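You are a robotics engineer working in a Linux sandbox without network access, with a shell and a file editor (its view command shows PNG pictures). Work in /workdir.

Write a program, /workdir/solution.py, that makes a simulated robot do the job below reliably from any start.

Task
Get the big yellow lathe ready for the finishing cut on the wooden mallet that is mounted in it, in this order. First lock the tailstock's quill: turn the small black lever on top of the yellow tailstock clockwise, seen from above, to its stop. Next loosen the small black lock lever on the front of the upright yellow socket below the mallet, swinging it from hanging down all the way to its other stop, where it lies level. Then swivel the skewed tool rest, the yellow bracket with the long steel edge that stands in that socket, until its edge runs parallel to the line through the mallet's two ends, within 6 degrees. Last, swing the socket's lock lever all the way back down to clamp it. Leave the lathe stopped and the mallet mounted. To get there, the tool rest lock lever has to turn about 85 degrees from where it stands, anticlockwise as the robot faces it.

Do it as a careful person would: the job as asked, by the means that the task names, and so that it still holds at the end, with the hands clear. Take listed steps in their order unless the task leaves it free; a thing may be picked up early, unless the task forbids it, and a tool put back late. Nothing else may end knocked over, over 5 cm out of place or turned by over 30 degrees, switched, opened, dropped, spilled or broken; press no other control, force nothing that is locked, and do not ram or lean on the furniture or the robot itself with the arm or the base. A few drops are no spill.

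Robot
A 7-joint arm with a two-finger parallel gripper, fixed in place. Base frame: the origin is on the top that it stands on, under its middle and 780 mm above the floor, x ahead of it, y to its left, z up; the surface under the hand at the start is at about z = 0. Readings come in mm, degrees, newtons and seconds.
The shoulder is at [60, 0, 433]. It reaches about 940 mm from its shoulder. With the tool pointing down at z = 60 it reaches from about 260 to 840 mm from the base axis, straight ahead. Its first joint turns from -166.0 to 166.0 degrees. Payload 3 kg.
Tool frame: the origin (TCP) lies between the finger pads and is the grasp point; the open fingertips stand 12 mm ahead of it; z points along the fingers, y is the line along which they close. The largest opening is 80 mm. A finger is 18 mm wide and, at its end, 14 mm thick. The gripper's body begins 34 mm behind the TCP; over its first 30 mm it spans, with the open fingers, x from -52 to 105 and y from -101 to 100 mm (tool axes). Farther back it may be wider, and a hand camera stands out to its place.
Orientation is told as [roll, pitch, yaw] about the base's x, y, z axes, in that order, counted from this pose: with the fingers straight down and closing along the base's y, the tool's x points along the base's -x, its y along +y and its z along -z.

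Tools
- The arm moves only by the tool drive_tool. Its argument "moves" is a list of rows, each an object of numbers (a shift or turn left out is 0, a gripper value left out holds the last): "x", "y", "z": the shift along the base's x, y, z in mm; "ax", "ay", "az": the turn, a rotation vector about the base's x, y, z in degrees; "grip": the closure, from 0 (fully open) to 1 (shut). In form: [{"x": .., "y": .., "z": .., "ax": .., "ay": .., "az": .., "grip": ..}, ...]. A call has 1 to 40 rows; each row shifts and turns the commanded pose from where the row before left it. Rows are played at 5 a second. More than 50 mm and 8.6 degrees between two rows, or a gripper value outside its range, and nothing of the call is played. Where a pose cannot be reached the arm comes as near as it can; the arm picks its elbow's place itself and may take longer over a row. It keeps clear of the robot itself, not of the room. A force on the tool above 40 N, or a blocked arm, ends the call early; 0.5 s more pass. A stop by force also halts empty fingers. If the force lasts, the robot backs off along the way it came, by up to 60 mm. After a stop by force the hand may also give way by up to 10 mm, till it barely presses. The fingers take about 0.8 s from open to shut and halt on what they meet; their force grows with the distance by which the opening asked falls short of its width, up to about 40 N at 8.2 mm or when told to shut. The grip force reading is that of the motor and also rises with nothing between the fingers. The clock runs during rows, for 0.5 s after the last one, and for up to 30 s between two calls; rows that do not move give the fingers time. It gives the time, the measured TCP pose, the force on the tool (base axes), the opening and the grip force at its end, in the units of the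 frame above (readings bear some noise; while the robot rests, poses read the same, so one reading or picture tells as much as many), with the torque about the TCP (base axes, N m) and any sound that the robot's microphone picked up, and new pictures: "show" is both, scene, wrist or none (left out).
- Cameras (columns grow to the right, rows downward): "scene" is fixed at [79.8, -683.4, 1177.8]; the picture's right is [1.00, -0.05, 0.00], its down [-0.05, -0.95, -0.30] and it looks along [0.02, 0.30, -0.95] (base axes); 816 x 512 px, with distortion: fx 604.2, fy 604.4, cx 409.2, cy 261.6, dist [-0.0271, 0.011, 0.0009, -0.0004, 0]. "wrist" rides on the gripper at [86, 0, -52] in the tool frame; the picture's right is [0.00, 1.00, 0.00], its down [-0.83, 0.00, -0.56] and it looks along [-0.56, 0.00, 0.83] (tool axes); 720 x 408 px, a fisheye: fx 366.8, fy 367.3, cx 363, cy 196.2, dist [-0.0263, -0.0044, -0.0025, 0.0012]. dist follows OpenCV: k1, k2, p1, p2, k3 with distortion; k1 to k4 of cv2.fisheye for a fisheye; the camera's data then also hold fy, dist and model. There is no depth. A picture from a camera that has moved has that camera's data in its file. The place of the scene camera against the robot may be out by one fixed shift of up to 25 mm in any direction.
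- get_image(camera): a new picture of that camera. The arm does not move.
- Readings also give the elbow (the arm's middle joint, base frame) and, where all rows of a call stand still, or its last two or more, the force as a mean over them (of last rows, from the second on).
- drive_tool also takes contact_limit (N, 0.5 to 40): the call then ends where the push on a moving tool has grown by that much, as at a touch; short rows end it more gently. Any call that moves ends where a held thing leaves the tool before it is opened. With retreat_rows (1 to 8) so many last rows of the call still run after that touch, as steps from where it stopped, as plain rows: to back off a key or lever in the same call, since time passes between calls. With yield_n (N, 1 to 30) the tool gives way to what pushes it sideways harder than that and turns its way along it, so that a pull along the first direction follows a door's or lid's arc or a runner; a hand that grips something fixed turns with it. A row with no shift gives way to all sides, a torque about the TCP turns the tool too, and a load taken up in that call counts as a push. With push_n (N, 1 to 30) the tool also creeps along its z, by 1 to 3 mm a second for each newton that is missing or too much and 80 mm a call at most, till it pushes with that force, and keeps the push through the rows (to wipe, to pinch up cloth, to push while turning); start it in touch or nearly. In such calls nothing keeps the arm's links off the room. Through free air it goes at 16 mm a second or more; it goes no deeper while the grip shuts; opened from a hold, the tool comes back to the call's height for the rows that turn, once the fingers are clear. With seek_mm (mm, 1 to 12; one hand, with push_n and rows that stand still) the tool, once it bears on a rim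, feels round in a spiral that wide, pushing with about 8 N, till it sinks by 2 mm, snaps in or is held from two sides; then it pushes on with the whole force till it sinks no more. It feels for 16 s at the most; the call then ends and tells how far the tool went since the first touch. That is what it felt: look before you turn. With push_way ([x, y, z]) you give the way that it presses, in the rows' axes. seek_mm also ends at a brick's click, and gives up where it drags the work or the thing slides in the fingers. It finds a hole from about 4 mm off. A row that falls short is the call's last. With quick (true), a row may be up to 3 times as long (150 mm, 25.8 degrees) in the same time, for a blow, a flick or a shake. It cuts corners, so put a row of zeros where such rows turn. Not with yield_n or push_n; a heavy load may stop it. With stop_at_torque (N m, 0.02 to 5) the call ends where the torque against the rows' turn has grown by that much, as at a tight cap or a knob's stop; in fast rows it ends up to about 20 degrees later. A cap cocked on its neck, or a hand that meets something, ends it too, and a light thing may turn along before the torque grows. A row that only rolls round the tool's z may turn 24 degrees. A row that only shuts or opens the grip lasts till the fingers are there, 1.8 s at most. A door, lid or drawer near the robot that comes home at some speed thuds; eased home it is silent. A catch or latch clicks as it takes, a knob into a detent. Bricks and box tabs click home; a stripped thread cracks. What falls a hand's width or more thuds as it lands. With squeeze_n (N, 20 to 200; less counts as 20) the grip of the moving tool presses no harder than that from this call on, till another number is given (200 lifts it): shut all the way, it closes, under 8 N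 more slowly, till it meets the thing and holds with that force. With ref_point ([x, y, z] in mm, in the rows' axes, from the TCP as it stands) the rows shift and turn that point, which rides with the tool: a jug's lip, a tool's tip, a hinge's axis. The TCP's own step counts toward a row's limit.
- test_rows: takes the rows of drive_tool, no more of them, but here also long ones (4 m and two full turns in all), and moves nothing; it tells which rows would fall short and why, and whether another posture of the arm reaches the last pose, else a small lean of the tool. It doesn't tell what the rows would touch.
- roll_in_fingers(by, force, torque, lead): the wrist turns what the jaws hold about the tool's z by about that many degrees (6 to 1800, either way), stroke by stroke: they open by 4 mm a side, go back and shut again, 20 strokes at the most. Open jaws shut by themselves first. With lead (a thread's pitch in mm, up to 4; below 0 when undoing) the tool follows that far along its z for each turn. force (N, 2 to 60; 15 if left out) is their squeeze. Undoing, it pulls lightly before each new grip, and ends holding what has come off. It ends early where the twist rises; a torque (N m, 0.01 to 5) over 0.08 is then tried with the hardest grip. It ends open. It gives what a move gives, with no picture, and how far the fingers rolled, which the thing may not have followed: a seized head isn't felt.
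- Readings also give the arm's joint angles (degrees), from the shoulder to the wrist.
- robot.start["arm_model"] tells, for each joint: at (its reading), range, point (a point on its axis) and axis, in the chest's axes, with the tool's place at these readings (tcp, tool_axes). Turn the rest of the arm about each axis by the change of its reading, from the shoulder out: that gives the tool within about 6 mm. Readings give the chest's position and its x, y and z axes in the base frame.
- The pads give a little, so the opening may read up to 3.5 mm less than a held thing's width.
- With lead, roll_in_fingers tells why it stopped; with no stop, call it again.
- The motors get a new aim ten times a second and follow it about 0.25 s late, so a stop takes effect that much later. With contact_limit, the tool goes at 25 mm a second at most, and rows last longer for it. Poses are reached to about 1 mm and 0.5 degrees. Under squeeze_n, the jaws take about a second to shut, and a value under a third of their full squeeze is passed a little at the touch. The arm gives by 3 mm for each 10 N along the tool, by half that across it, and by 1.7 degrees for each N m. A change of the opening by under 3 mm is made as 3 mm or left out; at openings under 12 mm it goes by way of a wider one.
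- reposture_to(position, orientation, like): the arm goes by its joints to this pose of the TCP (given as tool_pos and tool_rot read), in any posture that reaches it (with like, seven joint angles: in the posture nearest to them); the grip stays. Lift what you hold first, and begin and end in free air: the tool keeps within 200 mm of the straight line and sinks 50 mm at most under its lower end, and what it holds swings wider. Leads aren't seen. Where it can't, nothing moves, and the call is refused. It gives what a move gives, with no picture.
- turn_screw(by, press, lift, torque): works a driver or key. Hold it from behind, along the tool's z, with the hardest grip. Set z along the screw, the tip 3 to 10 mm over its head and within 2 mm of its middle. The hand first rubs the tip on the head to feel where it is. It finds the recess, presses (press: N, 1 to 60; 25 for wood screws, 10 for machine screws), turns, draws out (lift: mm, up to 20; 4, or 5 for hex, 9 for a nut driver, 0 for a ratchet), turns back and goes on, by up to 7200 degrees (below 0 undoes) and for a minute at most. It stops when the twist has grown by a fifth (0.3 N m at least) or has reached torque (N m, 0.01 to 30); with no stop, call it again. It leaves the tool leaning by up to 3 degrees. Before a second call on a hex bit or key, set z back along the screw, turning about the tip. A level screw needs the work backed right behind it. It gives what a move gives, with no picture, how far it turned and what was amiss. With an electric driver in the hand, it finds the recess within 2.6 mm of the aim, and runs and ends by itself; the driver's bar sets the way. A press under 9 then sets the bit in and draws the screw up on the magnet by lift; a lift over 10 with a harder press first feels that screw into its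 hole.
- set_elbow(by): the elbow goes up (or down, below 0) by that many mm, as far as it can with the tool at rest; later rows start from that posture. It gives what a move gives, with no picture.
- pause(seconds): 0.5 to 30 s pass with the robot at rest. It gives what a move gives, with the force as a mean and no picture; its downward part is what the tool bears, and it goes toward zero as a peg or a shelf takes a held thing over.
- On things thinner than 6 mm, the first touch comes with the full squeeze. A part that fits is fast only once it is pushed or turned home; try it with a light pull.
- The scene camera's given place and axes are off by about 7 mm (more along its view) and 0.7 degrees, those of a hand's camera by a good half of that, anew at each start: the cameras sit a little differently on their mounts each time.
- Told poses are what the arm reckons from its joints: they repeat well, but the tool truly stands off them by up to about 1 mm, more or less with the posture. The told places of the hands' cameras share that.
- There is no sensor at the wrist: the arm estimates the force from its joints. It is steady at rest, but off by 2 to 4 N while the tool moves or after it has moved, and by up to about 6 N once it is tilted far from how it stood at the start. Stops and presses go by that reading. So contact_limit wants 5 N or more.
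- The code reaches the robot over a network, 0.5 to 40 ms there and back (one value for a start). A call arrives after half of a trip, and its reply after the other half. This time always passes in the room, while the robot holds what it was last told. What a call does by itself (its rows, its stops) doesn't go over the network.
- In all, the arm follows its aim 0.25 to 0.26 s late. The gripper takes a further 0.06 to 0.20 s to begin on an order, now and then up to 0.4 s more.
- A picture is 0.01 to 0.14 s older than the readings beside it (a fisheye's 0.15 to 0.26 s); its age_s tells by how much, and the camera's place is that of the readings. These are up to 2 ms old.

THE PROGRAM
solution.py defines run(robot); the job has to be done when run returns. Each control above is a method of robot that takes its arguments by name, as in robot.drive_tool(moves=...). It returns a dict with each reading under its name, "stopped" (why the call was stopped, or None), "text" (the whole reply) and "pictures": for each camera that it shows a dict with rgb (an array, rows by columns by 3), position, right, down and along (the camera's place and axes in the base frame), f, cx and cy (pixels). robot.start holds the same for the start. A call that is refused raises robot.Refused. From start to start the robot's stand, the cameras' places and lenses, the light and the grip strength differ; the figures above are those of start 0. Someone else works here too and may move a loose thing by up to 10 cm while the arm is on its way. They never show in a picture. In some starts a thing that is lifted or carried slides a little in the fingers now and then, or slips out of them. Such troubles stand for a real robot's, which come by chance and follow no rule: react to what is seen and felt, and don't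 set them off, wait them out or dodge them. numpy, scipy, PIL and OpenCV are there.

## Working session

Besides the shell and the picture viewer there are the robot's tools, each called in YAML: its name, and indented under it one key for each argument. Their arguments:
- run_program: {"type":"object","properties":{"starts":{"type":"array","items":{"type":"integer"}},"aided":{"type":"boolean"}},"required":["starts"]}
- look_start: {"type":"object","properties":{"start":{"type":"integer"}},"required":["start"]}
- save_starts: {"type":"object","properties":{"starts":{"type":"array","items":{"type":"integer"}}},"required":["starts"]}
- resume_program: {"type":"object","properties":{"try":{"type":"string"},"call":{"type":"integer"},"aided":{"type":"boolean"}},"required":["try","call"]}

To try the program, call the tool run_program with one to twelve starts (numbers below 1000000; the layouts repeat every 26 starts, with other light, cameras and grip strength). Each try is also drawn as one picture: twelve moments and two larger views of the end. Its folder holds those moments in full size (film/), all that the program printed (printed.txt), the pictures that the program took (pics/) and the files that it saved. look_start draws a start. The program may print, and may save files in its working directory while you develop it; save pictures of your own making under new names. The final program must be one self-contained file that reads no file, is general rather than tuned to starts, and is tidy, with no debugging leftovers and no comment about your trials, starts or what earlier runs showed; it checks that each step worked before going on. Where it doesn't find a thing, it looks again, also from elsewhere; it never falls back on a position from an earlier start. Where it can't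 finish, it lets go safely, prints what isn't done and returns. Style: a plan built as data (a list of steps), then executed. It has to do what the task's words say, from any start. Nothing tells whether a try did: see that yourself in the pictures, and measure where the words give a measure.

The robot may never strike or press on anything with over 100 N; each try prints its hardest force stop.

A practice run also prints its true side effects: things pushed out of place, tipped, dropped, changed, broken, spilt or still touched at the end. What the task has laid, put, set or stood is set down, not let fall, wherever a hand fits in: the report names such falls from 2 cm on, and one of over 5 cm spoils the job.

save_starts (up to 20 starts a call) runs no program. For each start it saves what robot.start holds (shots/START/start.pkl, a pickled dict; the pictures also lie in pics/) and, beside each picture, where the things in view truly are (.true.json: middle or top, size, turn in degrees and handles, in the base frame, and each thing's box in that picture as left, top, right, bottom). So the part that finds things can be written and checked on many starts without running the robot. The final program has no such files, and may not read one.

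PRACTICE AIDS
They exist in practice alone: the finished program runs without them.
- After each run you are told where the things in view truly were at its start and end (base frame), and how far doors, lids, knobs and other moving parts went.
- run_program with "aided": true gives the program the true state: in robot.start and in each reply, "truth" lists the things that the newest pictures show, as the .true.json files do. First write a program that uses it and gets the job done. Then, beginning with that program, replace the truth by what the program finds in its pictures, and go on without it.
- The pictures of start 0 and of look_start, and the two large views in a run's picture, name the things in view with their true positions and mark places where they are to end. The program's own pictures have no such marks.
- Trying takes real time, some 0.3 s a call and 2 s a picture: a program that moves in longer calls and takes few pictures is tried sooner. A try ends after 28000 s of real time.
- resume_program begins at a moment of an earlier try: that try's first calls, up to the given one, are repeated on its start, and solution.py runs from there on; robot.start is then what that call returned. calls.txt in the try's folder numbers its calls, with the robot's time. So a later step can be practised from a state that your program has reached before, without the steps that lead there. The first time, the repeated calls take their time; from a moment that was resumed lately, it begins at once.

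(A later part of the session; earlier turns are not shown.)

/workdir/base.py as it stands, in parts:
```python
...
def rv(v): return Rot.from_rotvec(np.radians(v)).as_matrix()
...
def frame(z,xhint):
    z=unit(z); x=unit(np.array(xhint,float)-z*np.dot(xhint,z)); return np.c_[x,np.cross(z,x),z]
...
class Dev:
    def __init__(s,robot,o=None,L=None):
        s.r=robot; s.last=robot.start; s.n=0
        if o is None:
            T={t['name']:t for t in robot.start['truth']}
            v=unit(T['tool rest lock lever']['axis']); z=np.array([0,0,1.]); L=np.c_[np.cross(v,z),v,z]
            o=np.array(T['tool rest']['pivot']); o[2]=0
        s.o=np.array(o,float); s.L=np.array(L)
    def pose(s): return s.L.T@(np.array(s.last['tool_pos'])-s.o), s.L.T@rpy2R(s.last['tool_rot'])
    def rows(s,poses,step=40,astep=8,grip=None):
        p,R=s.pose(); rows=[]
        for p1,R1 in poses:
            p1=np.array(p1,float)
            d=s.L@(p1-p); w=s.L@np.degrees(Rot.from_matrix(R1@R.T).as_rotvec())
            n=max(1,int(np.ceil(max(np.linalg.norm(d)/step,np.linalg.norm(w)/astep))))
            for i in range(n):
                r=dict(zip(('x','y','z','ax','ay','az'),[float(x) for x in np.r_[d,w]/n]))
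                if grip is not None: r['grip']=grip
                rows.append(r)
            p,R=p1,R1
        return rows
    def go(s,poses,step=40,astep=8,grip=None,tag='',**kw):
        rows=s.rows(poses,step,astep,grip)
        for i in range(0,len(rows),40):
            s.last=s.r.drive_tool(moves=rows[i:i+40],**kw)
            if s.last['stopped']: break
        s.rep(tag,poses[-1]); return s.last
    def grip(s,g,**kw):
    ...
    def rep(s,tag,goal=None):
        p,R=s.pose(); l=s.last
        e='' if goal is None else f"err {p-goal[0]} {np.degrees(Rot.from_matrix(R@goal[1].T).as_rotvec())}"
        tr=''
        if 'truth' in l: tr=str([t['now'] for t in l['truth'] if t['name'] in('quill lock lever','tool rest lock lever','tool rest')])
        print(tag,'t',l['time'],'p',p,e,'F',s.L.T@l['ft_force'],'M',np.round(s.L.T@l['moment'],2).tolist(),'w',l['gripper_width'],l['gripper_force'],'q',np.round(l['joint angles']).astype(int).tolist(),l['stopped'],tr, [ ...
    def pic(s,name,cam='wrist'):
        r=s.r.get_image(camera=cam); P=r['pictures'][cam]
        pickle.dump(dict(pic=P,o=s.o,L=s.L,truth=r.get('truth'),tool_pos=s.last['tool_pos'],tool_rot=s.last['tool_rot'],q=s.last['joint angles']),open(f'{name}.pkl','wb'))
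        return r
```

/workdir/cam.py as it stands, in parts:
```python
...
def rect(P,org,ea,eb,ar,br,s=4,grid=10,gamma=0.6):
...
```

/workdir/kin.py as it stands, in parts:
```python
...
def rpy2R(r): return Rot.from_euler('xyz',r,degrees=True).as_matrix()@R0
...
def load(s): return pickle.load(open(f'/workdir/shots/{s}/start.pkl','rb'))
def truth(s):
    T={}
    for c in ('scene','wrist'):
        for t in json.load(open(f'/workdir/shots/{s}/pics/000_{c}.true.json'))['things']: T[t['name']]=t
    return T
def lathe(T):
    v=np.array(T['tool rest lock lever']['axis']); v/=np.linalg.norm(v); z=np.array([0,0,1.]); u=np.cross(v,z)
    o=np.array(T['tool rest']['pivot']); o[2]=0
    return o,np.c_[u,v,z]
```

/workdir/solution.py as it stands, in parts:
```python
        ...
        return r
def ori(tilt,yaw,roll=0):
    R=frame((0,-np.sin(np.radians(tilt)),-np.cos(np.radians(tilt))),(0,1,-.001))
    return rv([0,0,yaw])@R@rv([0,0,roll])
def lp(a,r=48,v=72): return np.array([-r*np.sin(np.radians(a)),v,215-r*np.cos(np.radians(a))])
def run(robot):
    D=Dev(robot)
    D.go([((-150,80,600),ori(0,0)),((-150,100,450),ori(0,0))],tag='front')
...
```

```bash
cd /workdir; python3 - <<'E'
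s=open('base.py').read()
s=s.replace("s.r=robot; s.last=robot.start; s.n=0","s.r=robot; s.last=robot.start; s.n=0; s.cmd=None")
s=s.replace("p,R=s.pose(); rows=[]","p,R=s.cmd or s.pose(); rows=[]")
s=s.replace("        s.rep(tag,poses[-1]); return s.last","        s.cmd=None if s.last['stopped'] else (np.array(poses[-1][0],float),poses[-1][1])\n        s.rep(tag,poses[-1]); return s.last")
s=s.replace("l['stopped'],tr,","(l['stopped'] or '')[:50],tr,")
s+='''
def ori(tilt,yaw,roll=0):
    R=frame((0,-np.sin(np.radians(tilt)),-np.cos(np.radians(tilt))),(0,1,-.001))
    return rv([0,0,yaw])@R@rv([0,0,roll])
def lp(a,r,v): return np.array([-r*np.sin(np.radians(a)),v,215-r*np.cos(np.radians(a))])
'''
open('base.py','w').write(s)
E
cat > ex4.py <<'E'
def run(robot):
    D=Dev(robot)
    R=ori(60,40,15); off=R@[0,47,0]
    def P(a,r=46,v=77,back=0): return lp(a,r,v)-off-back*R[:,2],R
    D.go([((-150,80,600),ori(0,0)),((-150,100,450),ori(0,20))],tag='front')
    D.go([((-130,110,260),R),P(-30,back=40)],tag='pre')
    D.last=robot.pause(seconds=.5);D.pic('l0')
    D.go([P(-30)],tag='in',contact_limit=12)
    if D.last['stopped']: return
    for a in list(range(-20,61,10))+list(range(64,90,4)):
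        D.go([P(a)],tag=f'a{a}',contact_limit=20)
        if D.last['stopped']: break
    D.pic('l1')
    D.go([P(a-20),P(a-20,back=45)],tag='out')
    D.last=robot.pause(seconds=.5);D.pic('l2')
    D.go([((-130,110,260),R),((-150,100,450),ori(0,20)),((100,50,450),ori(0,0))],tag='rest',grip=1)
    D.last=robot.pause(seconds=.5);D.pic('r0')
    D.go([((100,50,345),ori(0,0))],tag='down',contact_limit=12)
    for v in range(40,-16,-6):
        D.go([((100,v,345),ori(0,0))],tag=f'v{v}',contact_limit=20)
        if D.last['stopped'] or [t['now'] for t in D.last['truth'] if t['name']=='tool rest'][0]<-2: break
    D.pic('r1')
    D.go([((100,v+15,345),ori(0,0)),((100,v+15,480),ori(0,0))],tag='up')
    D.go([((-150,100,450),ori(0,20)),((-130,110,260),R),P(125,50,70,40)],tag='pre2',grip=0)
    D.last=robot.pause(seconds=.5);D.pic('l3')
    D.go([P(125,50,70)],tag='in',contact_limit=12)
    for a in list(range(115,30,-10))+list(range(30,-10,-4)):
        D.go([P(a,50,70)],tag=f'a{a}',contact_limit=20)
        if D.last['stopped']: break
    D.pic('l4')
    D.go([P(a+15,50,70,40)],tag='out')
E
cat base.py ex4.py > solution.py
```

```text
(no output)
```

run_program:
  starts: [23]
  aided: true

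```text
start 23: the program ran to its end; ended at 64 s after 62 calls; force stops 2, the hardest at 42 N; side effects: none; picture: runs/006_start23/film.png
truly, at the start (base frame, mm): quill lock lever middle [519.0, -320.0, 410.0], turned to 80.0 degrees (shut 0.0, open 90.0); tool rest lock lever middle [334.0, -48.0, 201.0], turned to 0.0 degrees (shut 0.0, open 90.0); tool rest middle [403.0, -41.0, 318.0], turned to 19.7 degrees (shut -25.0, open 25.0); tailstock quill middle [500.0, -294.0, 350.0], slid to -0.2 (shut -40.0, open 40.0); tailstock door middle [450.0, -345.0, 292.0], turned to -0.0 degrees (shut 0.0, open 100.0); live centre middle [500.0, -209.0, 350.0], turned to -0.0 degrees (shut 0.0, open 360.0); tailstock hand wheel middle [503.0, -500.0, 348.0], turned to -14.1 degrees (shut -3600.0, open 3600.0); tailstock middle [495.0, -374.0, 203.0], slid to 0.0 (shut -160.0, open 200.0)
truly, at the end (base frame, mm): quill lock lever middle [519.0, -320.0, 410.0], turned to 80.0 degrees (shut 0.0, open 90.0); tool rest lock lever middle [333.0, -48.0, 201.0], turned to -0.0 degrees (shut 0.0, open 90.0); tool rest middle [405.0, -45.0, 315.0], turned to -2.5 degrees (shut -25.0, open 25.0); banjo lock lever middle [322.0, -138.0, 115.0], turned to -0.0 degrees (shut 0.0, open 50.0); tool rest post middle [392.0, -48.0, 209.0], slid to -3.7 (shut -24.0, open 25.0); tool rest banjo middle [465.0, -52.0, 131.0], slid to 0.8 (shut -30.0, open 70.0); roughing gouge middle [226.0, -180.0, 20.0], turned 91.0 degrees; live centre middle [500.0, -210.0, 350.0], turned to 0.5 degrees (shut 0.0, open 360.0); mallet blank middle [500.0, -26.0, 350.0], turned 6.0 degrees; tailstock door middle [450.0, -345.0, 292.0], turned to -0.0 degrees (shut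 0.0, open 100.0); tailstock quill middle [500.0, -295.0, 350.0], slid to -0.5 (shut -40.0, open 40.0); tailstock middle [495.0, -374.0, 203.0], slid to 0.0 (shut -160.0, open 200.0); tailstock lock lever middle [398.0, -487.0, 155.0], turned to -0.0 degrees (shut 0.0, open 55.0); spindle gouge middle [161.0, -371.0, 16.0], turned 88.0 degrees; belt cover hand nut middle [378.0, 292.0, 152.0], turned to 0.0 degrees (shut 0.0, open 360.0); stop button middle [384.0, 282.0, 305.0], slid to -0.0 (shut 0.0, open 4.0)
truly, parts that move: quill lock lever turns from 0 (shut) to 90 (open) degrees: 80 at the start, 80 to 80 on the way, 80 at the end; tool rest lock lever turns from 0 (shut) to 90 (open) degrees: 0 at the start, 0 to 90 on the way, -0 at the end; tool rest turns from -25 (shut) to 25 (open) degrees: 19.7 at the start, -2.5 to 19.7 on the way, -2.5 at the end; tailstock quill slides from -40 (shut) to 40 (open) mm: -0.2 at the start, -0.5 to -0.2 on the way, -0.5 at the end; tailstock door turns from 0 (shut) to 100 (open) degrees: -0 at the start, -0 to -0 on the way, -0 at the end; live centre turns from 0 (shut) to 360 (open) degrees: -0 at the start, -0 to 0.5 on the way, 0.5 at the end; tailstock hand wheel turns from -3600 (shut) to 3600 (open) degrees: -14.1 at the start, -47.9 to -14.1 on the way, -47.9 at the end; tailstock slides from -160 (shut) to 200 (open) mm: 0 at the start, 0 to 0 on the way, 0 at the end
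 4.2 10.1] M [0.22, -0.27, 0.36] w 80.1 0.6 q [-54, 9, 3, 162, 84, 60, -154]  [80.0, 41.4, -2.5] []
a55 t 54.7 p [-79.7  46.8 177.8] err [-0.1  1.3  2. ] [ 0.4 -0.8  0.1] F [-1.4  3.7 10. ] M [0.26, -0.21, 0.48] w 80.1 0.4 q [-53, 11, 3, 162, 85, 60, -156]  [80.0, 31.3, -2.5] []
a45 t 55.6 p [-75.   46.8 171.4] err [-1.   1.3  2.3] [ 0.5 -0.7  0.1] F [-3.5  3.9  9.1] M [0.17, -0.17, 0.47] w 80.1 0.0 q [-53, 12, 4, 162, 87, 60, -157]  [80.0, 22.2, -2.5] []
a35 t 56.4 p [-68.3  46.6 164.3] err [-0.9  1.1  0.8] [ 0.4 -0.4 -0. ] F [-3.8  3.1  4.6] M [0.16, 0.08, 0.47] w 80.1 0.0 q [-52, 14, 4, 162, 89, 59, -159]  [80.0, 11.9, -2.5] []
a30 t 57.1 p [-65.5  46.2 162.3] err [-1.8  0.7  1.1] [ 0.4 -0.5  0.1] F [-6.2  3.1  7.5] M [0.21, -0.16, 0.61] w 79.9 0.0 q [-52, 14, 4, 162, 89, 59, -160]  [80.0, 8.8, -2.5] []
a26 t 57.9 p [-62.3  45.8 160.5] err [-1.7  0.3  1. ] [ 0.4 -0.4  0. ] F [-6.5  1.9  4.8] M [0.11, -0.1, 0.5] w 79.7 0.2 q [-52, 14, 4, 162, 90, 59, -160]  [80.0, 4.7, -2.5] []
a22 t 58.6 p [-59.1  45.8 159.1] err [-1.7  0.3  1. ] [ 0.2 -0.3 -0.1] F [-8.   0.3  3.9] M [0.03, -0.21, 0.4] w 79.6 0.1 q [-52, 15, 5, 162, 91, 59, -161]  [80.0, 1.4, -2.5] []
a18 t 59.3 p [-57.4  45.9 158.9] err [-3.3  0.4  2. ] [ 0.4 -0.4 -0.2] F [-11.1   0.4   6.1] M [0.06, -0.34, 0.5] w 79.4 0.0 q [-52, 15, 5, 163, 91, 59, -161]  [80.0, -0.0, -2.5] []
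a14 t 60.0 p [-56.2  46.1 158.7] err [-5.4  0.6  2.7] [ 0.4 -0.6  0. ] F [-17.7   0.5   9.8] M [0.1, -0.53, 0.67] w 78.9 0.1 q [-52, 15, 5, 163, 91, 59, -161]  [80.0, -0.0, -2.5] []
a10 t 60.8 p [-55.4  46.4 158.5] err [-8.   0.9  3.3] [ 0.4 -0.6  0. ] F [-23.3   0.1   9.6] M [0.13, -0.57, 0.77] w 78.4 0.0 q [-51, 15, 5, 163, 91, 59, -161]  [80.0, -0.0, -2.5] []
a6 t 61.5 p [-54.5  46.5 158.6] err [-10.6   1.    3.9] [ 0.4 -0.7  0.2] F [-30.2   2.   11.8] M [0.18, -0.69, 1.04] w 77.9 0.1 q [-51, 15, 5, 163, 91, 59, -161]  [80.0, -0.0, -2.5] []
a2 t 62.2 p [-53.7  46.6 158.8] err [-13.3   1.1   4.3] [ 0.5 -0.6  0.3] F [-35.7   2.1  11.4] M [0.14, -0.74, 1.1] w 77.4 0.0 q [-51, 15, 5, 163, 91, 59, -161]  [80.0, -0.0, -2.5] []
a-2 t 63.1 p [-56.8  46.2 158.8] err [-19.9   0.7   4.3] [ 0.5 -0.4  0.4] F [-11.3  -1.3  -0.3] M [0.01, 0.15, 0.27] w 78.9 0.1 q [-51, 15, 5, 162, 91, 59, -161] stopped in row 1: the force on the tool passed its [80.0, -0.0, -2.5] []
out t 64.4 p [-67.2  72.4 175.8] err [5.  0.4 0.1] [-0.1 -0.2  0.1] F [-1.6 -0.2 -1.3] M [-0.12, 0.0, 0.19] w 76.7 0.0 q [-54, 10, 1, 166, 84, 60, -160]  [80.0, -0.0, -2.5] []
```

```bash
cd /workdir; cat runs/*6_start23/printed.txt | sed 's/\[\]$//; s/M \[[^]]*\]//; s/  */ /g' | cut -c1-200
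```

```text
front t 2.4 p [-149.5 100.3 449.8] err [ 0.5 0.3 -0.2] [ 0.2 -0.2 -0.1] F [-0.2 -0.2 0.7] w 80.1 0.0 q [-14, -50, -22, 156, -18, 73, -44] [80.0, 0.0, 19.7] 
pre t 6.4 p [-37.9 79.6 183.6] err [ 0.1 0.6 -1. ] [ 0.2 0.1 -0. ] F [-1.9 1.8 1. ] w 80.1 0.1 q [-33, 5, -15, 171, 89, 61, -160] [80.0, 0.0, 19.7] 
in t 9.6 p [-15.6 51.9 164.7] err [ 0.1 -0.6 0.1] [ 0.2 0.1 -0. ] F [-2.1 1.9 0.6] w 80.1 0.0 q [-29, 11, -10, 168, 100, 62, -164] [80.0, 0.0, 19.7] 
a-20 t 10.4 p [-22.7 52.3 160.9] err [ 0.3 -0.2 -0.3] [0.2 0.1 0. ] F [-0.4 0.2 0.7] w 80.1 0.1 q [-30, 13, -11, 167, 99, 62, -164] [80.0, 0.0, 19.7] 
a-10 t 11.3 p [-29. 52.9 158.8] err [ 1.7 0.4 -0.4] [0.2 0.1 0.1] F [6.2 2.7 1.8] w 80.1 0.5 q [-30, 13, -12, 166, 98, 62, -164] [80.0, 2.5, 19.6] 
a0 t 12.1 p [-36.4 53.2 158.9] err [2.3 0.7 0.4] [ 0.2 -0.1 0.1] F [8.2 3.7 7. ] w 80.1 0.4 q [-31, 14, -12, 166, 96, 63, -163] [80.0, 12.9, 19.3] 
a10 t 12.9 p [-43.9 53.5 159.9] err [2.8 1. 0.7] [ 0.2 -0.2 0.1] F [9.4 4.5 7.6] w 80.1 0.1 q [-32, 14, -13, 165, 94, 63, -162] [80.0, 23.3, 16.6] 
a20 t 13.8 p [-50.8 53.7 162. ] err [3.6 1.2 0.8] [ 0.2 -0.2 0.2] F [12.1 4.7 7.6] w 80.1 0.3 q [-32, 14, -14, 164, 93, 63, -162] [80.0, 33.8, 16.6] 
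a30 t 14.6 p [-56.8 54.2 165.1] err [4.9 1.7 0.5] [ 0.2 -0.2 0.3] F [14.1 8.1 7.8] w 80.1 0.3 q [-32, 13, -14, 164, 91, 63, -161] [80.0, 43.7, 16.6] 
a40 t 15.5 p [-65.8 54.6 168.4] err [ 2.5 2.1 -0.8] [0.1 0.2 0.3] F [ 8. 7.3 -1.4] w 80.1 0.2 q [-33, 12, -15, 164, 90, 63, -160] [80.0, 55.4, 16.6] 
a50 t 16.3 p [-71.6 54.9 173.3] err [ 2.3 2.4 -1.6] [-0. 0.4 0.3] F [ 8.5 9.7 -3.7] w 80.1 0.2 q [-33, 11, -16, 163, 88, 63, -159] [80.0, 64.5, 16.6] 
a60 t 17.2 p [-76. 54.7 179.8] err [ 2.5 2.2 -1.7] [-0. 0.4 0.5] F [ 6.6 9.1 -4.1] w 80.1 0.2 q [-34, 10, -16, 164, 86, 63, -158] [80.0, 74.2, 16.6] 
a64 t 17.9 p [-77.9 54.9 182.6] err [ 2.1 2.4 -1.7] [-0. 0.5 0.3] F [ 5.1 7.2 -5. ] w 80.1 0.1 q [-34, 9, -16, 164, 86, 63, -157] [80.0, 78.2, 16.6] 
a68 t 18.6 p [-78.9 54.9 185. ] err [ 2.4 2.4 -2.2] [-0. 0.5 0.4] F [ 5.9 9.8 -6.7] w 80.1 0.2 q [-34, 9, -17, 164, 85, 63, -156] [80.0, 81.4, 16.5] 
a72 t 19.3 p [-80.1 54.7 188.1] err [ 2.3 2.2 -2.2] [-0. 0.5 0.4] F [ 4.5 9.2 -6.3] w 80.1 0.1 q [-34, 8, -17, 164, 85, 62, -156] [80.0, 85.1, 16.5] 
a76 t 20.1 p [-81.6 54.9 191. ] err [ 1.7 2.4 -2.3] [-0. 0.5 0.3] F [ 3.2 7.1 -6.3] w 80.1 0.0 q [-34, 7, -17, 164, 84, 62, -155] [80.0, 89.0, 16.5] 
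a80 t 20.8 p [-82. 54.7 192.2] err [ 2. 2.2 -4.3] [-0.2 1. 0.3] F [ 1.9 9.5 -14.7] w 80.1 0.0 q [-34, 7, -17, 164, 84, 62, -156] [80.0, 90.0, 16.5] 
a84 t 21.7 p [-82.4 55.4 193.1] err [ 2. 2.9 -6.6] [-0.4 1.4 0.5] F [-0.6 1.4 -0.1] w 80.1 0.0 q [-34, 6, -17, 164, 84, 62, -156] stopped in row 1: the force on the tool passed its [80.0, 90.0, 16.5] 
out t 22.9 p [-104. 82.4 206.8] err [ 1.1 0.1 -0. ] [ 0.2 -0.3 -0.2] F [-0.6 -0.1 0. ] w 80.1 0.0 q [-38, 4, -22, 165, 75, 64, -152] [80.0, 90.0, 16.5] 
rest t 28.0 p [100.3 51. 450.2] err [0.3 1. 0.2] [ 0.3 -0. -0.3] F [-1. 0.5 -0.8] w 0.0 33.4 q [-52, -77, 45, 154, 43, 96, -34] [80.0, 90.0, 16.5] 
down t 33.7 p [ 99.9 51.1 345.5] err [-0.1 1.1 0.5] [-0.2 0. -0.3] F [-0.7 -0.9 1.3] w 0.0 33.5 q [-48, -77, 60, 166, 58, 85, -35] [80.0, 90.0, 16.5] 
v40 t 34.6 p [100. 40.7 345.2] err [0. 0.7 0.2] [-0.1 0. -0.3] F [-0.6 1.5 0.4] w 0.0 34.2 q [-50, -75, 61, 164, 58, 84, -36] [80.0, 90.0, 16.5] 
v34 t 35.4 p [100. 34.9 345.3] err [0. 0.9 0.3] [-0.2 0. -0.4] F [-0.4 1.9 0. ] w 0.0 33.8 q [-51, -74, 61, 163, 58, 83, -36] [80.0, 90.0, 15.1] 
v28 t 36.1 p [100.4 28.8 345.2] err [0.4 0.8 0.2] [-0.1 0. -0.3] F [-1.3 1.2 0.2] w 0.0 33.3 q [-52, -73, 62, 162, 59, 82, -36] [80.0, 90.0, 12.2] 
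v22 t 36.9 p [100.1 23.1 345.2] err [0.1 1.1 0.2] [-0.1 0. -0.3] F [-0.6 2. 0. ] w 0.0 34.1 q [-53, -73, 63, 161, 59, 82, -36] [80.0, 90.0, 9.5] 
v16 t 37.7 p [100.4 17. 345.3] err [0.4 1. 0.3] [-0.1 0. -0.3] F [0.6 3. 0. ] w 0.0 34.0 q [-54, -72, 63, 160, 59, 82, -36] [80.0, 90.0, 6.5] 
v10 t 38.4 p [100.5 11. 345.2] err [0.5 1. 0.2] [-0.1 0. -0.3] F [-0.5 1.6 -0.4] w 0.0 33.9 q [-56, -71, 64, 159, 59, 81, -36] [80.0, 90.0, 3.4] 
v4 t 39.2 p [100.2 4.8 344.9] err [ 0.2 0.8 -0.1] [-0.1 0. -0.3] F [-0.6 2.3 -0.3] w 0.0 34.3 q [-57, -70, 64, 158, 60, 80, -36] [80.0, 90.0, 0.4] 
v-2 t 40.0 p [100.1 -1. 345. ] err [0.1 1. 0. ] [-0.2 0. -0.3] F [-1. 2.6 -0.1] w 0.0 34.2 q [-58, -70, 65, 157, 60, 81, -37] [80.0, 90.0, -2.5] 
up t 41.5 p [ 99.9 14.3 480. ] err [-0.1 1.3 0. ] [-0.3 0.1 -0.3] F [-0.6 1.4 -0.5] w 0.0 33.8 q [-59, -72, 46, 146, 43, 96, -35] [80.0, 90.0, -2.5] 
pre2 t 45.4 p [-101.6 72. 253. ] err [ 0.3 -0. -0.1] [ 0.2 0. -0.1] F [-1.4 1.5 0.4] w 80.1 0.0 q [-58, -8, 0, 167, 71, 65, -142] [80.0, 90.0, -2.5] 
in t 48.6 p [-79.6 45.1 232.9] err [ 0. -0.4 -0.2] [ 0.2 0. -0.1] F [-2.2 1.9 -0.1] w 80.1 0.1 q [-53, -3, 4, 167, 81, 61, -146] [80.0, 90.0, -2.5] 
a115 t 49.5 p [-83.8 45.2 225.8] err [ 0.2 -0.3 0.2] [ 0.2 0. -0.2] F [-2.6 1.2 0.5] w 80.1 0.0 q [-54, -1, 3, 166, 81, 61, -147] [80.0, 90.0, -2.5] 
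a105 t 50.3 p [-86.2 45.4 218.5] err [ 0.8 -0.1 1.1] [ 0.3 -0.4 -0.3] F [ 0.9 -0.9 2.8] w 80.1 0.0 q [-54, 1, 3, 165, 81, 61, -148] [80.0, 81.0, -2.5] 
a95 t 51.2 p [-87. 45.4 210.2] err [ 1.5 -0.1 1.4] [ 0.4 -0.5 -0.2] F [ 1.1 -0.1 5.9] w 80.1 0.3 q [-54, 3, 3, 164, 82, 61, -150] [80.0, 71.2, -2.5] 
a85 t 52.1 p [-87.4 45.5 201.5] err [1.1 0. 1.4] [ 0.4 -0.7 -0.2] F [1.3 1.8 9.2] w 80.1 0.3 q [-54, 6, 3, 163, 82, 61, -151] [80.0, 60.7, -2.5] 
a75 t 52.9 p [-86.7 46. 193.5] err [0.3 0.5 2. ] [ 0.4 -0.8 -0.1] F [-0.6 1.5 9.1] w 80.1 0.4 q [-54, 8, 3, 163, 83, 60, -153] [80.0, 52.2, -2.5] 
a65 t 53.8 p [-83.9 46.5 185.4] err [0.1 1. 2.1] [ 0.5 -0.8 0.1] F [ 0. 4.2 10.1] w 80.1 0.6 q [-54, 9, 3, 162, 84, 60, -154] [80.0, 41.4, -2.5] 
a55 t 54.7 p [-79.7 46.8 177.8] err [-0.1 1.3 2. ] [ 0.4 -0.8 0.1] F [-1.4 3.7 10. ] w 80.1 0.4 q [-53, 11, 3, 162, 85, 60, -156] [80.0, 31.3, -2.5] 
a45 t 55.6 p [-75. 46.8 171.4] err [-1. 1.3 2.3] [ 0.5 -0.7 0.1] F [-3.5 3.9 9.1] w 80.1 0.0 q [-53, 12, 4, 162, 87, 60, -157] [80.0, 22.2, -2.5] 
a35 t 56.4 p [-68.3 46.6 164.3] err [-0.9 1.1 0.8] [ 0.4 -0.4 -0. ] F [-3.8 3.1 4.6] w 80.1 0.0 q [-52, 14, 4, 162, 89, 59, -159] [80.0, 11.9, -2.5] 
a30 t 57.1 p [-65.5 46.2 162.3] err [-1.8 0.7 1.1] [ 0.4 -0.5 0.1] F [-6.2 3.1 7.5] w 79.9 0.0 q [-52, 14, 4, 162, 89, 59, -160] [80.0, 8.8, -2.5] 
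a26 t 57.9 p [-62.3 45.8 160.5] err [-1.7 0.3 1. ] [ 0.4 -0.4 0. ] F [-6.5 1.9 4.8] w 79.7 0.2 q [-52, 14, 4, 162, 90, 59, -160] [80.0, 4.7, -2.5] 
a22 t 58.6 p [-59.1 45.8 159.1] err [-1.7 0.3 1. ] [ 0.2 -0.3 -0.1] F [-8. 0.3 3.9] w 79.6 0.1 q [-52, 15, 5, 162, 91, 59, -161] [80.0, 1.4, -2.5] 
a18 t 59.3 p [-57.4 45.9 158.9] err [-3.3 0.4 2. ] [ 0.4 -0.4 -0.2] F [-11.1 0.4 6.1] w 79.4 0.0 q [-52, 15, 5, 163, 91, 59, -161] [80.0, -0.0, -2.5] 
a14 t 60.0 p [-56.2 46.1 158.7] err [-5.4 0.6 2.7] [ 0.4 -0.6 0. ] F [-17.7 0.5 9.8] w 78.9 0.1 q [-52, 15, 5, 163, 91, 59, -161] [80.0, -0.0, -2.5] 
a10 t 60.8 p [-55.4 46.4 158.5] err [-8. 0.9 3.3] [ 0.4 -0.6 0. ] F [-23.3 0.1 9.6] w 78.4 0.0 q [-51, 15, 5, 163, 91, 59, -161] [80.0, -0.0, -2.5] 
a6 t 61.5 p [-54.5 46.5 158.6] err [-10.6 1. 3.9] [ 0.4 -0.7 0.2] F [-30.2 2. 11.8] w 77.9 0.1 q [-51, 15, 5, 163, 91, 59, -161] [80.0, -0.0, -2.5] 
a2 t 62.2 p [-53.7 46.6 158.8] err [-13.3 1.1 4.3] [ 0.5 -0.6 0.3] F [-35.7 2.1 11.4] w 77.4 0.0 q [-51, 15, 5, 163, 91, 59, -161] [80.0, -0.0, -2.5] 
a-2 t 63.1 p [-56.8 46.2 158.8] err [-19.9 0.7 4.3] [ 0.5 -0.4 0.4] F [-11.3 -1.3 -0.3] w 78.9 0.1 q [-51, 15, 5, 162, 91, 59, -161] stopped in row 1: the force on the tool passed its [80.0, -0.0, -2.
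out t 64.4 p [-67.2 72.4 175.8] err [5. 0.4 0.1] [-0.1 -0.2 0.1] F [-1.6 -0.2 -1.3] w 76.7 0.0 q [-54, 10, 1, 166, 84, 60, -160] [80.0, -0.0, -2.5] 
```

```bash
cd /workdir; python3 - <<'E'
from cam import *
from kin import *
ims=[]
for s in range(16):
    d=load(s); P=dict(d['pictures']['wrist']); R=rpy2R(d['tool_rot'])
    P['position']=R.T@(P['position']-d['tool_pos'])
    for k in('right','down','along'): P[k]=R.T@P[k]
    if s<8: print(s,P['position'].round(1),P['along'].round(3),P['right'].round(3),P['f'],P['cx'],P['cy'],P['dist'],d['gripper_width'],'| scene',d['pictures']['scene']['f'])
    im=rect(P,(9,0,0),(0,1,0),(0,0,1),(-72,72),(-22,24),s=3,grid=10,gamma=.6); ims.append(im)
cv2.imwrite('v/a.png',np.vstack([np.hstack(ims[i:i+4]) for i in range(0,16,4)]))
E
```

```text
0 [ 86.1   0.1 -51.8] [-0.562 -0.     0.827] [0.002 1.    0.001] 366.8 363.0 196.2 [-0.0263 -0.0044 -0.0025  0.0012] 79.9 | scene 604.2
1 [ 86.   -0.3 -52. ] [-0.562  0.001  0.827] [-0.001  1.    -0.002] 366.8 363.0 196.2 [-0.0263 -0.0044 -0.0025  0.0012] 80.0 | scene 511.0
2 [ 86.6  -0.4 -52.1] [-0.563  0.001  0.827] [ 0.002  1.    -0.001] 366.8 363.0 196.2 [-0.0263 -0.0044 -0.0025  0.0012] 80.0 | scene 676.1
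3 [ 86.   -0.4 -51.8] [-0.562 -0.     0.827] [-0.001  1.    -0.   ] 366.8 363.0 196.2 [-0.0263 -0.0044 -0.0025  0.0012] 79.9 | scene 491.8
4 [ 86.6  -0.3 -51.8] [-0.562 -0.     0.827] [-0.  1.  0.] 366.8 363.0 196.2 [-0.0263 -0.0044 -0.0025  0.0012] 80.0 | scene 485.0
5 [ 86.9   0.4 -51.9] [-0.563 -0.001  0.826] [-0.001  1.     0.   ] 366.8 363.0 196.2 [-0.0263 -0.0044 -0.0025  0.0012] 79.9 | scene 571.5
6 [ 85.8   0.5 -51.8] [-0.562  0.001  0.827] [0.001 1.    0.   ] 366.8 363.0 196.2 [-0.0263 -0.0044 -0.0025  0.0012] 79.9 | scene 676.1
7 [ 85.7   0.1 -51.7] [-0.564  0.     0.826] [ 0.001  1.    -0.   ] 366.8 363.0 196.2 [-0.0263 -0.0044 -0.0025  0.0012] 80.0 | scene 676.1
```

View /workdir/v/a.png

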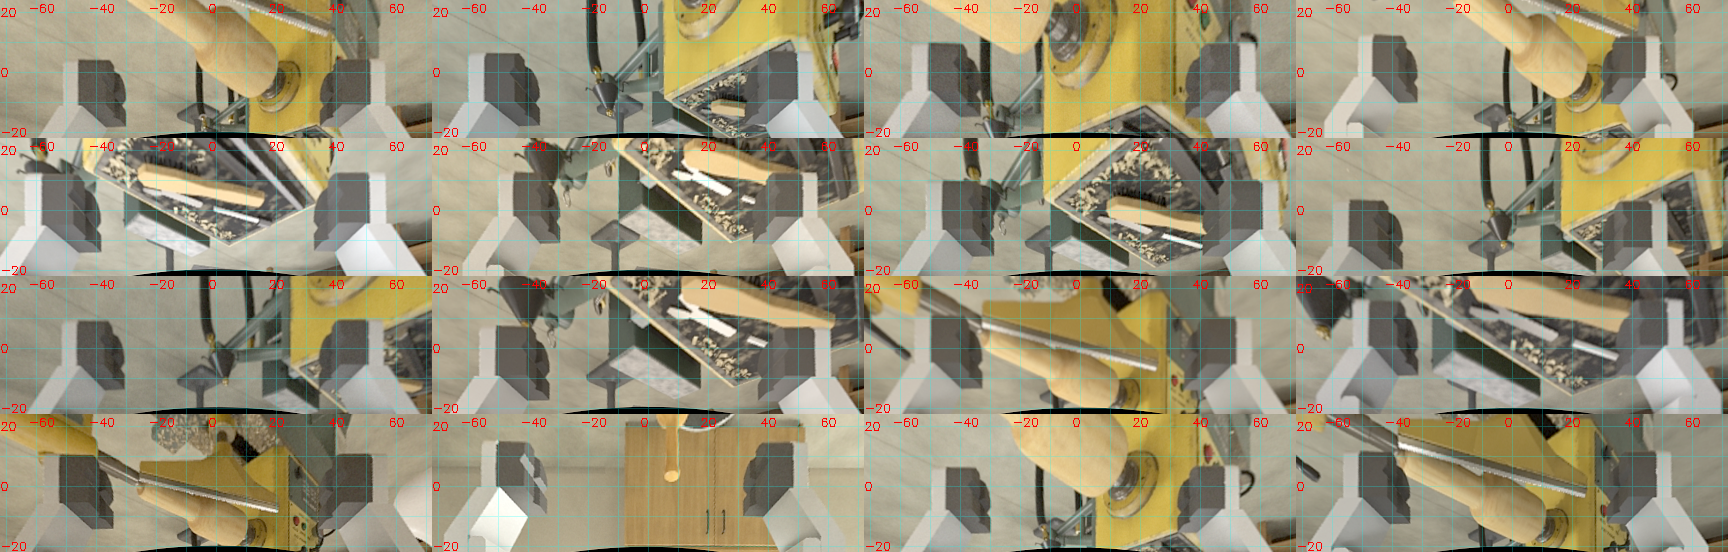

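```bash
cd /workdir; cat > vis.py <<'E'
import itertools
import cv2
import numpy as np
from scipy.ndimage import map_coordinates
from scipy.optimize import minimize
from scipy.spatial.transform import Rotation

X, Y, Z = np.eye(3)


def unit(v):
    v = np.asarray(v, float)
    return v / np.linalg.norm(v, axis=-1, keepdims=True)


def turn(vector):
    return Rotation.from_rotvec(vector, degrees=True).as_matrix()


def tool_pose(reading):
    axes = Rotation.from_euler("xyz", reading["tool_rot"], degrees=True).as_matrix()
    return np.array(reading["tool_pos"], float), axes @ np.diag([-1.0, 1.0, -1.0])


class View:
    def __init__(self, picture, tool=None):
        self.lens = picture
        self.tool = tool
        self.told_place = np.array(picture["position"], float)
        self.told_axes = np.column_stack([picture[k] for k in ("right", "down", "along")])
        self.place, self.axes = self.told_place, self.told_axes
        red, green, blue = np.moveaxis(np.log(picture["rgb"].astype(np.float32) + 10), -1, 0)
        self.maps = {"light": (red + green + blue) / 3, "yellow": (red + green) / 2 - blue, "red": red - green}
        self.blurred = {}

    def remount(self, error):
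        axes = self.tool[1]
        self.place = self.told_place + axes @ error[:3]
        self.axes = self.told_axes @ turn(error[3] * Z)

    def project(self, points):
        x, y, z = np.moveaxis((points - self.place) @ self.axes, -1, 0)
        k = self.lens["dist"]
        if self.lens["model"] == "fisheye":
            r = np.hypot(x, y) + 1e-9
            t = np.arctan2(r, z)
            scale = t * np.polyval([k[3], k[2], k[1], k[0], 1], np.minimum(t, 1.3) ** 2) / r
            a, b = x * scale, y * scale
        else:
            x, y = x / np.maximum(z, 1), y / np.maximum(z, 1)
            r2 = np.minimum(x * x + y * y, 2)
            scale = np.polyval([k[4], k[1], k[0], 1], r2)
            a = x * scale + 2 * k[2] * x * y + k[3] * (r2 + 2 * x * x)
            b = y * scale + 2 * k[3] * x * y + k[2] * (r2 + 2 * y * y)
        return np.stack([self.lens["f"] * a + self.lens["cx"], self.lens["fy"] * b + self.lens["cy"]], -1)

    def sample(self, channel, pixels, blur):
        if (channel, blur) not in self.blurred:
            self.blurred[channel, blur] = cv2.GaussianBlur(self.maps[channel], (0, 0), blur)
        return map_coordinates(self.blurred[channel, blur], [pixels[..., 1], pixels[..., 0]], order=1, cval=np.nan)

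    def contrast(self, channel, points, normals, reach):
        pixels = self.project(points)
        across = reach * unit(self.project(points + normals) - pixels)
        blur = 0.5 * reach
        return np.nan_to_num(self.sample(channel, pixels - across, blur) - self.sample(channel, pixels + across, blur))
E
cat > t_f.py <<'E'
from vis import *
import pickle,cam
# y0,z0,y1,z1, signed
EDG=[(41,10,49,10,1),(49,9,49,-4,1),(49,-6,43,-11,1),(50,10,54,10,0),(54,9,54,-4,0),(55,-6,62,-15,0)]
def pts(EDG):
    P=[];N=[];S=[]
    for y0,z0,y1,z1,s in EDG:
        n=int(np.hypot(y1-y0,z1-z0))+1
        for sg in(1,-1):
            for t in np.linspace(0,1,n):
                P.append([9,sg*(y0+t*(y1-y0)),z0+t*(z1-z0)]); N.append(unit([0,-sg*(z1-z0),y1-y0])); S.append(s)
    return np.array(P),np.array(N),np.array(S)
def calib(views,EDG=EDG):
    P,N,S=pts(EDG)
    def sc(shift,roll,reach):
        tot=0
        for v in views:
            p,R=v.tool; v.remount(np.r_[0,0,0,roll])
            c=-np.tanh(v.contrast('light',(P-shift[...,None,:])@R.T+p,N@R.T,reach)/.4)
            tot=tot+np.where(S,c,np.abs(c)).mean(-1)
        return tot/len(views)
    g=np.arange(-10,10.1,1.25); G=np.array(list(itertools.product(g,g,g)))
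    e=np.r_[G[sc(G,0,4).argmax()],0]
    for reach in (3,1.5):
        r=minimize(lambda e:-sc(e[:3],e[3],reach),e,method='Nelder-Mead',options=dict(initial_simplex=e+np.vstack([np.zeros(4),np.diag([.7,.7,.7,.3])]),xatol=.03,fatol=1e-3)); e=r.x
    for v in views: v.remount(e)
    return e,-r.fun
if __name__=='__main__':
  np.set_printoptions(precision=2,suppress=True)
  ims=[];E=[]
  for s in range(32):
    d=pickle.load(open(f'shots/{s}/start.pkl','rb')); v=View(d['pictures']['wrist'],tool_pose(d)); e,q=calib([v]); E.append(np.r_[e,q])
    p,R=v.tool; P=dict(v.lens); P['position']=R.T@(v.place-p); P['right'],P['down'],P['along']=(R.T@v.axes).T
    ims.append(cam.rect(P,(9,0,0),(0,1,0),(0,0,1),(-72,72),(-22,24),s=12,grid=5,gamma=.7))
  E=np.array(E); print(E[:12],E.mean(0),E.std(0),E[:,4].min())
  cv2.imwrite('v/a.png',np.mean(ims,0).astype(np.uint8))
E
time python3 t_f.py
```

```text
[[ 0.88 -2.52  4.55  0.06  0.63]
 [-4.58  3.24  6.1   0.64  0.64]
 [-4.11 -0.86  2.67  0.1   0.68]
 [ 6.04  0.83 -7.7  -0.35  0.72]
 [-7.61  3.22  3.14 -0.04  0.66]
 [ 1.42 -3.16 -4.25 -0.07  0.65]
 [-6.03 -6.1   3.83  0.53  0.63]
 [-2.1   3.99  7.65 -0.14  0.66]
 [ 0.93 -1.85 -0.62  0.18  0.68]
 [-5.87 -1.85  6.69  0.05  0.68]
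 [-2.61 -1.26  0.8  -0.27  0.57]
 [-1.14 -1.52 -5.95  0.28  0.68]] [-0.93 -0.24 -0.42  0.04  0.65] [3.34 2.23 4.28 0.25 0.06] 0.5142837166786194
real	0m23.257s
user	0m14.111s
sys	0m9.622s
```

View /workdir/v/a.png

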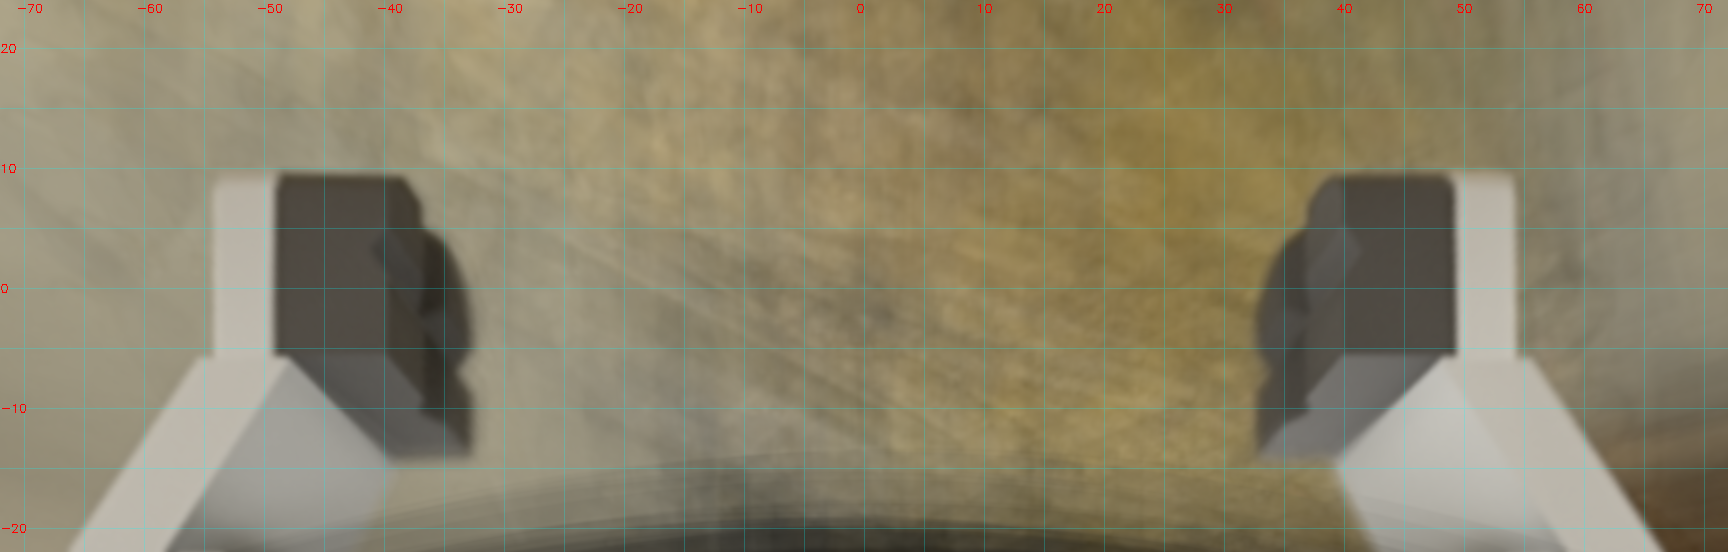

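```bash
cd /workdir; cat >> vis.py <<'E'


class Turned:
    """A body of revolution: a profile of (length along the axis, radius) and the colour that sets it off."""

    def __init__(self, origin, axis, profile, channel, sign, step=3.0):
        self.origin, self.axis, self.channel, self.sign = np.array(origin, float), unit(axis), channel, sign
        profile = np.array(profile, float)
        sides = np.diff(profile, axis=0)
        slopes = np.arctan2(-sides[:, 1], sides[:, 0])
        rings = []
        for i, (corner, side) in enumerate(zip(profile, sides)):
            if i:
                count = int(abs(slopes[i] - slopes[i - 1]) * corner[1] / step) + 3
                rings += [(*corner, s) for s in np.linspace(slopes[i - 1], slopes[i], count)[1:-1]]
            if side[0] > 0:
                count = int(np.hypot(*side) / step) + 1
                rings += [(*(corner + side * (j + 0.5) / count), slopes[i]) for j in range(count)]
        self.rings = np.array(rings)

    def outline(self, eye):
        along, radius, slope = self.rings.T
        to_eye = eye - self.origin
        height = to_eye @ self.axis
        facing = unit(to_eye - height * self.axis)
        cos = (radius - np.tan(slope) * (height - along)) / (to_eye @ facing)
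        along, radius, slope, cos = (np.tile(v[np.abs(cos) < 1], 2)[:, None] for v in (along, radius, slope, cos))
        sin = np.sqrt(1 - cos ** 2) * np.repeat([1, -1], len(cos) // 2)[:, None]
        out = cos * facing + sin * np.cross(self.axis, facing)
        return self.origin + along * self.axis + radius * out, np.cos(slope) * out + np.sin(slope) * self.axis
E
sed -i 's/^EDG=.*/EDG=[(40,9.5,48.5,9.5,1),(49.3,8.5,49.3,-5,1),(47.5,-6.3,40.5,-13.3,1),(50,9.5,53.5,9.5,0),(54.3,8.5,54.3,-5,0),(56.2,-6.5,63,-17,0)]/' t_f.py
cat > t_g.py <<'E'
from t_f import *
np.set_printoptions(precision=2,suppress=True)
def loadv(f):
    d=pickle.load(open(f,'rb')); return View(d['pic'],tool_pose(d)),d
def P_l(v,o,L):
    P=dict(v.lens); P['position']=L.T@(v.place-o); P['right'],P['down'],P['along']=(L.T@v.axes).T; return P
if __name__=='__main__':
    V={n:loadv(f'runs/003_start1/{n}.pkl')[0] for n in 'abcdefghi'}
    for n,v in V.items(): print(n,calib([v]))
    print(calib(list(V.values())))
    d=loadv('runs/003_start1/a.pkl')[1]; o,L=np.array([208.5,-417.2,0]),d['L']
    P={n:P_l(v,o,L) for n,v in V.items()}; rect=cam.rect
    i1=rect(P['g'],(0,0,0),(0,1,0),(0,0,1),(-40,100),(110,300))
    i2=rect(P['h'],(0,64,0),(1,0,0),(0,0,1),(-70,70),(110,300))
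    t=np.radians(-15)
    i3=rect(P['c'],(-284,-123.6,0),(np.cos(t),np.sin(t),0),(0,0,1),(-40,100),(365,460))
    i4=rect(P['b'],(0,0,420),(1,0,0),(0,1,0),(-330,-190),(-170,-75))
    cv2.imwrite('v/a.png',np.hstack([i1,i2,np.vstack([i3,i4])]))
E
python3 t_g.py
```

```text
a (array([-4.16,  2.36,  5.84,  0.59]), np.float64(0.692971408367157))
b (array([-4.34,  2.49,  5.97,  0.46]), np.float64(0.6217637062072754))
c (array([-4.2 ,  2.91,  5.21,  0.42]), np.float64(0.5926553010940552))
d (array([-3.97,  2.61,  5.51,  0.38]), np.float64(0.8273700475692749))
e (array([-4.31,  2.79,  5.02,  0.39]), np.float64(0.656846821308136))
f (array([-4.18,  2.64,  5.26,  0.14]), np.float64(0.7074164152145386))
g (array([-4.72,  2.97,  5.24,  0.35]), np.float64(0.8495373725891113))
h (array([-4.35,  1.83,  5.48,  0.21]), np.float64(0.6406577825546265))
i (array([-4.17,  2.22,  5.81,  0.29]), np.float64(0.7327969074249268))
(array([-4.41,  2.54,  5.72,  0.36]), np.float64(0.6121532917022705))
```

View /workdir/v/a.png

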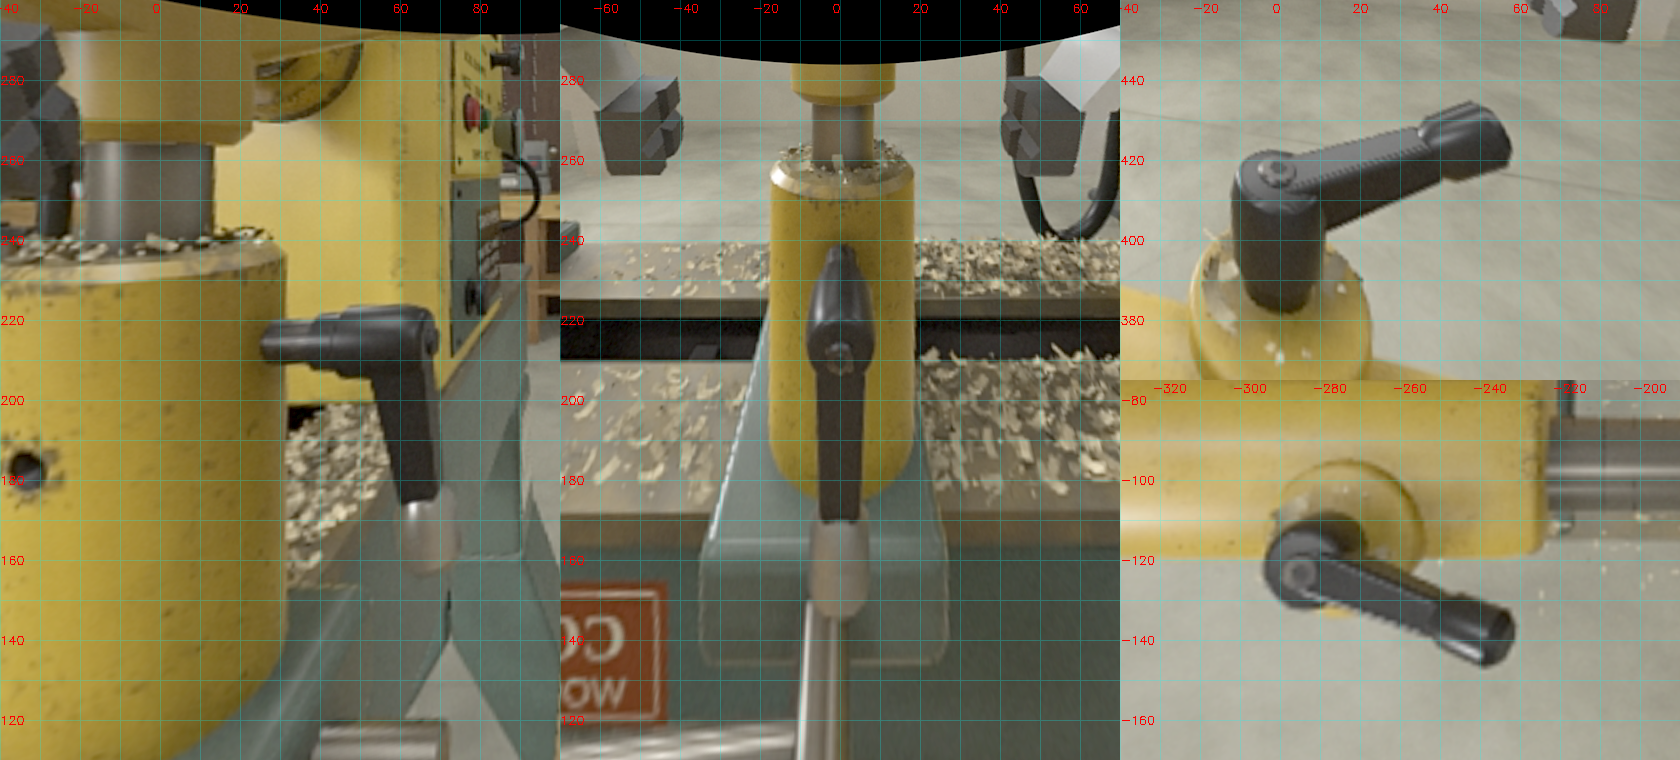

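```bash
cd /workdir; cat > t_c.py <<'E'
from vis import *
import kin,pickle
A=[]
u=np.arange(-560,600,4.);w=np.arange(200,-360,-4.)
for s in range(32):
    d=kin.load(s); o,L=kin.lathe(kin.truth(s)); v=View(d['pictures']['scene'])
    G=o+u[None,:,None]*L[:,0]+w[:,None,None]*L[:,1]+350*Z
    px=v.project(G); A.append([v.sample(c,px,1.) for c in('yellow','red','light')])
A=np.array(A)
def at(uu,vv): return A[:,:,int((200-vv)/4),int((uu+560)/4)]
np.set_printoptions(precision=2,suppress=True)
for n,p in dict(barrel=(-350,-105),head=(100,-110),handle=(-60,-112),floor=(-100,-280),table=(-200,170),hs=(262,-40),quill=(-190,-108)).items(): print(n,np.nanpercentile(at(*p),[10,50,90],axis=0).T.round(2).tolist())
M=np.nanmedian(A,0); ims=[]
for m,(lo,hi) in zip(M,((0,1.6),(-.1,.5),(3,5.5))):
    im=cv2.applyColorMap(np.uint8(np.clip((np.nan_to_num(m)-lo)/(hi-lo),0,1)*255),cv2.COLORMAP_VIRIDIS); im=cv2.resize(im,None,fx=2,fy=2,interpolation=0)
    for g in range(-500,600,100): cv2.putText(im,str(g),(int((g+560)/2)-8,12),0,.35,(0,0,255),1); cv2.circle(im,(int((g+560)/2),100),1,(0,0,255),-1)
    for g in range(-300,200,100): cv2.putText(im,str(g),(0,int((200-g)/2)+4),0,.35,(0,0,255),1)
    ims.append(im)
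cv2.imwrite('v/a.png',np.hstack(ims))
E
python3 t_c.py 2>/dev/null
```

```text
barrel [[0.67, 0.8, 1.22], [0.18, 0.21, 0.27], [4.53, 4.91, 5.01]]
head [[0.55, 0.63, 0.71], [0.12, 0.19, 0.24], [4.79, 4.98, 5.15]]
handle [[0.48, 0.58, 0.71], [0.14, 0.19, 0.26], [4.64, 5.05, 5.17]]
floor [[0.16, 0.22, 0.29], [0.01, 0.05, 0.09], [4.75, 4.9, 5.03]]
table [[0.18, 0.6, 0.95], [0.07, 0.25, 0.36], [4.17, 4.61, 4.95]]
hs [[0.12, 1.16, 1.32], [0.05, 0.23, 0.29], [4.17, 4.5, 5.17]]
quill [[0.17, 0.25, 0.5], [0.05, 0.1, 0.2], [4.1, 4.38, 4.65]]
```

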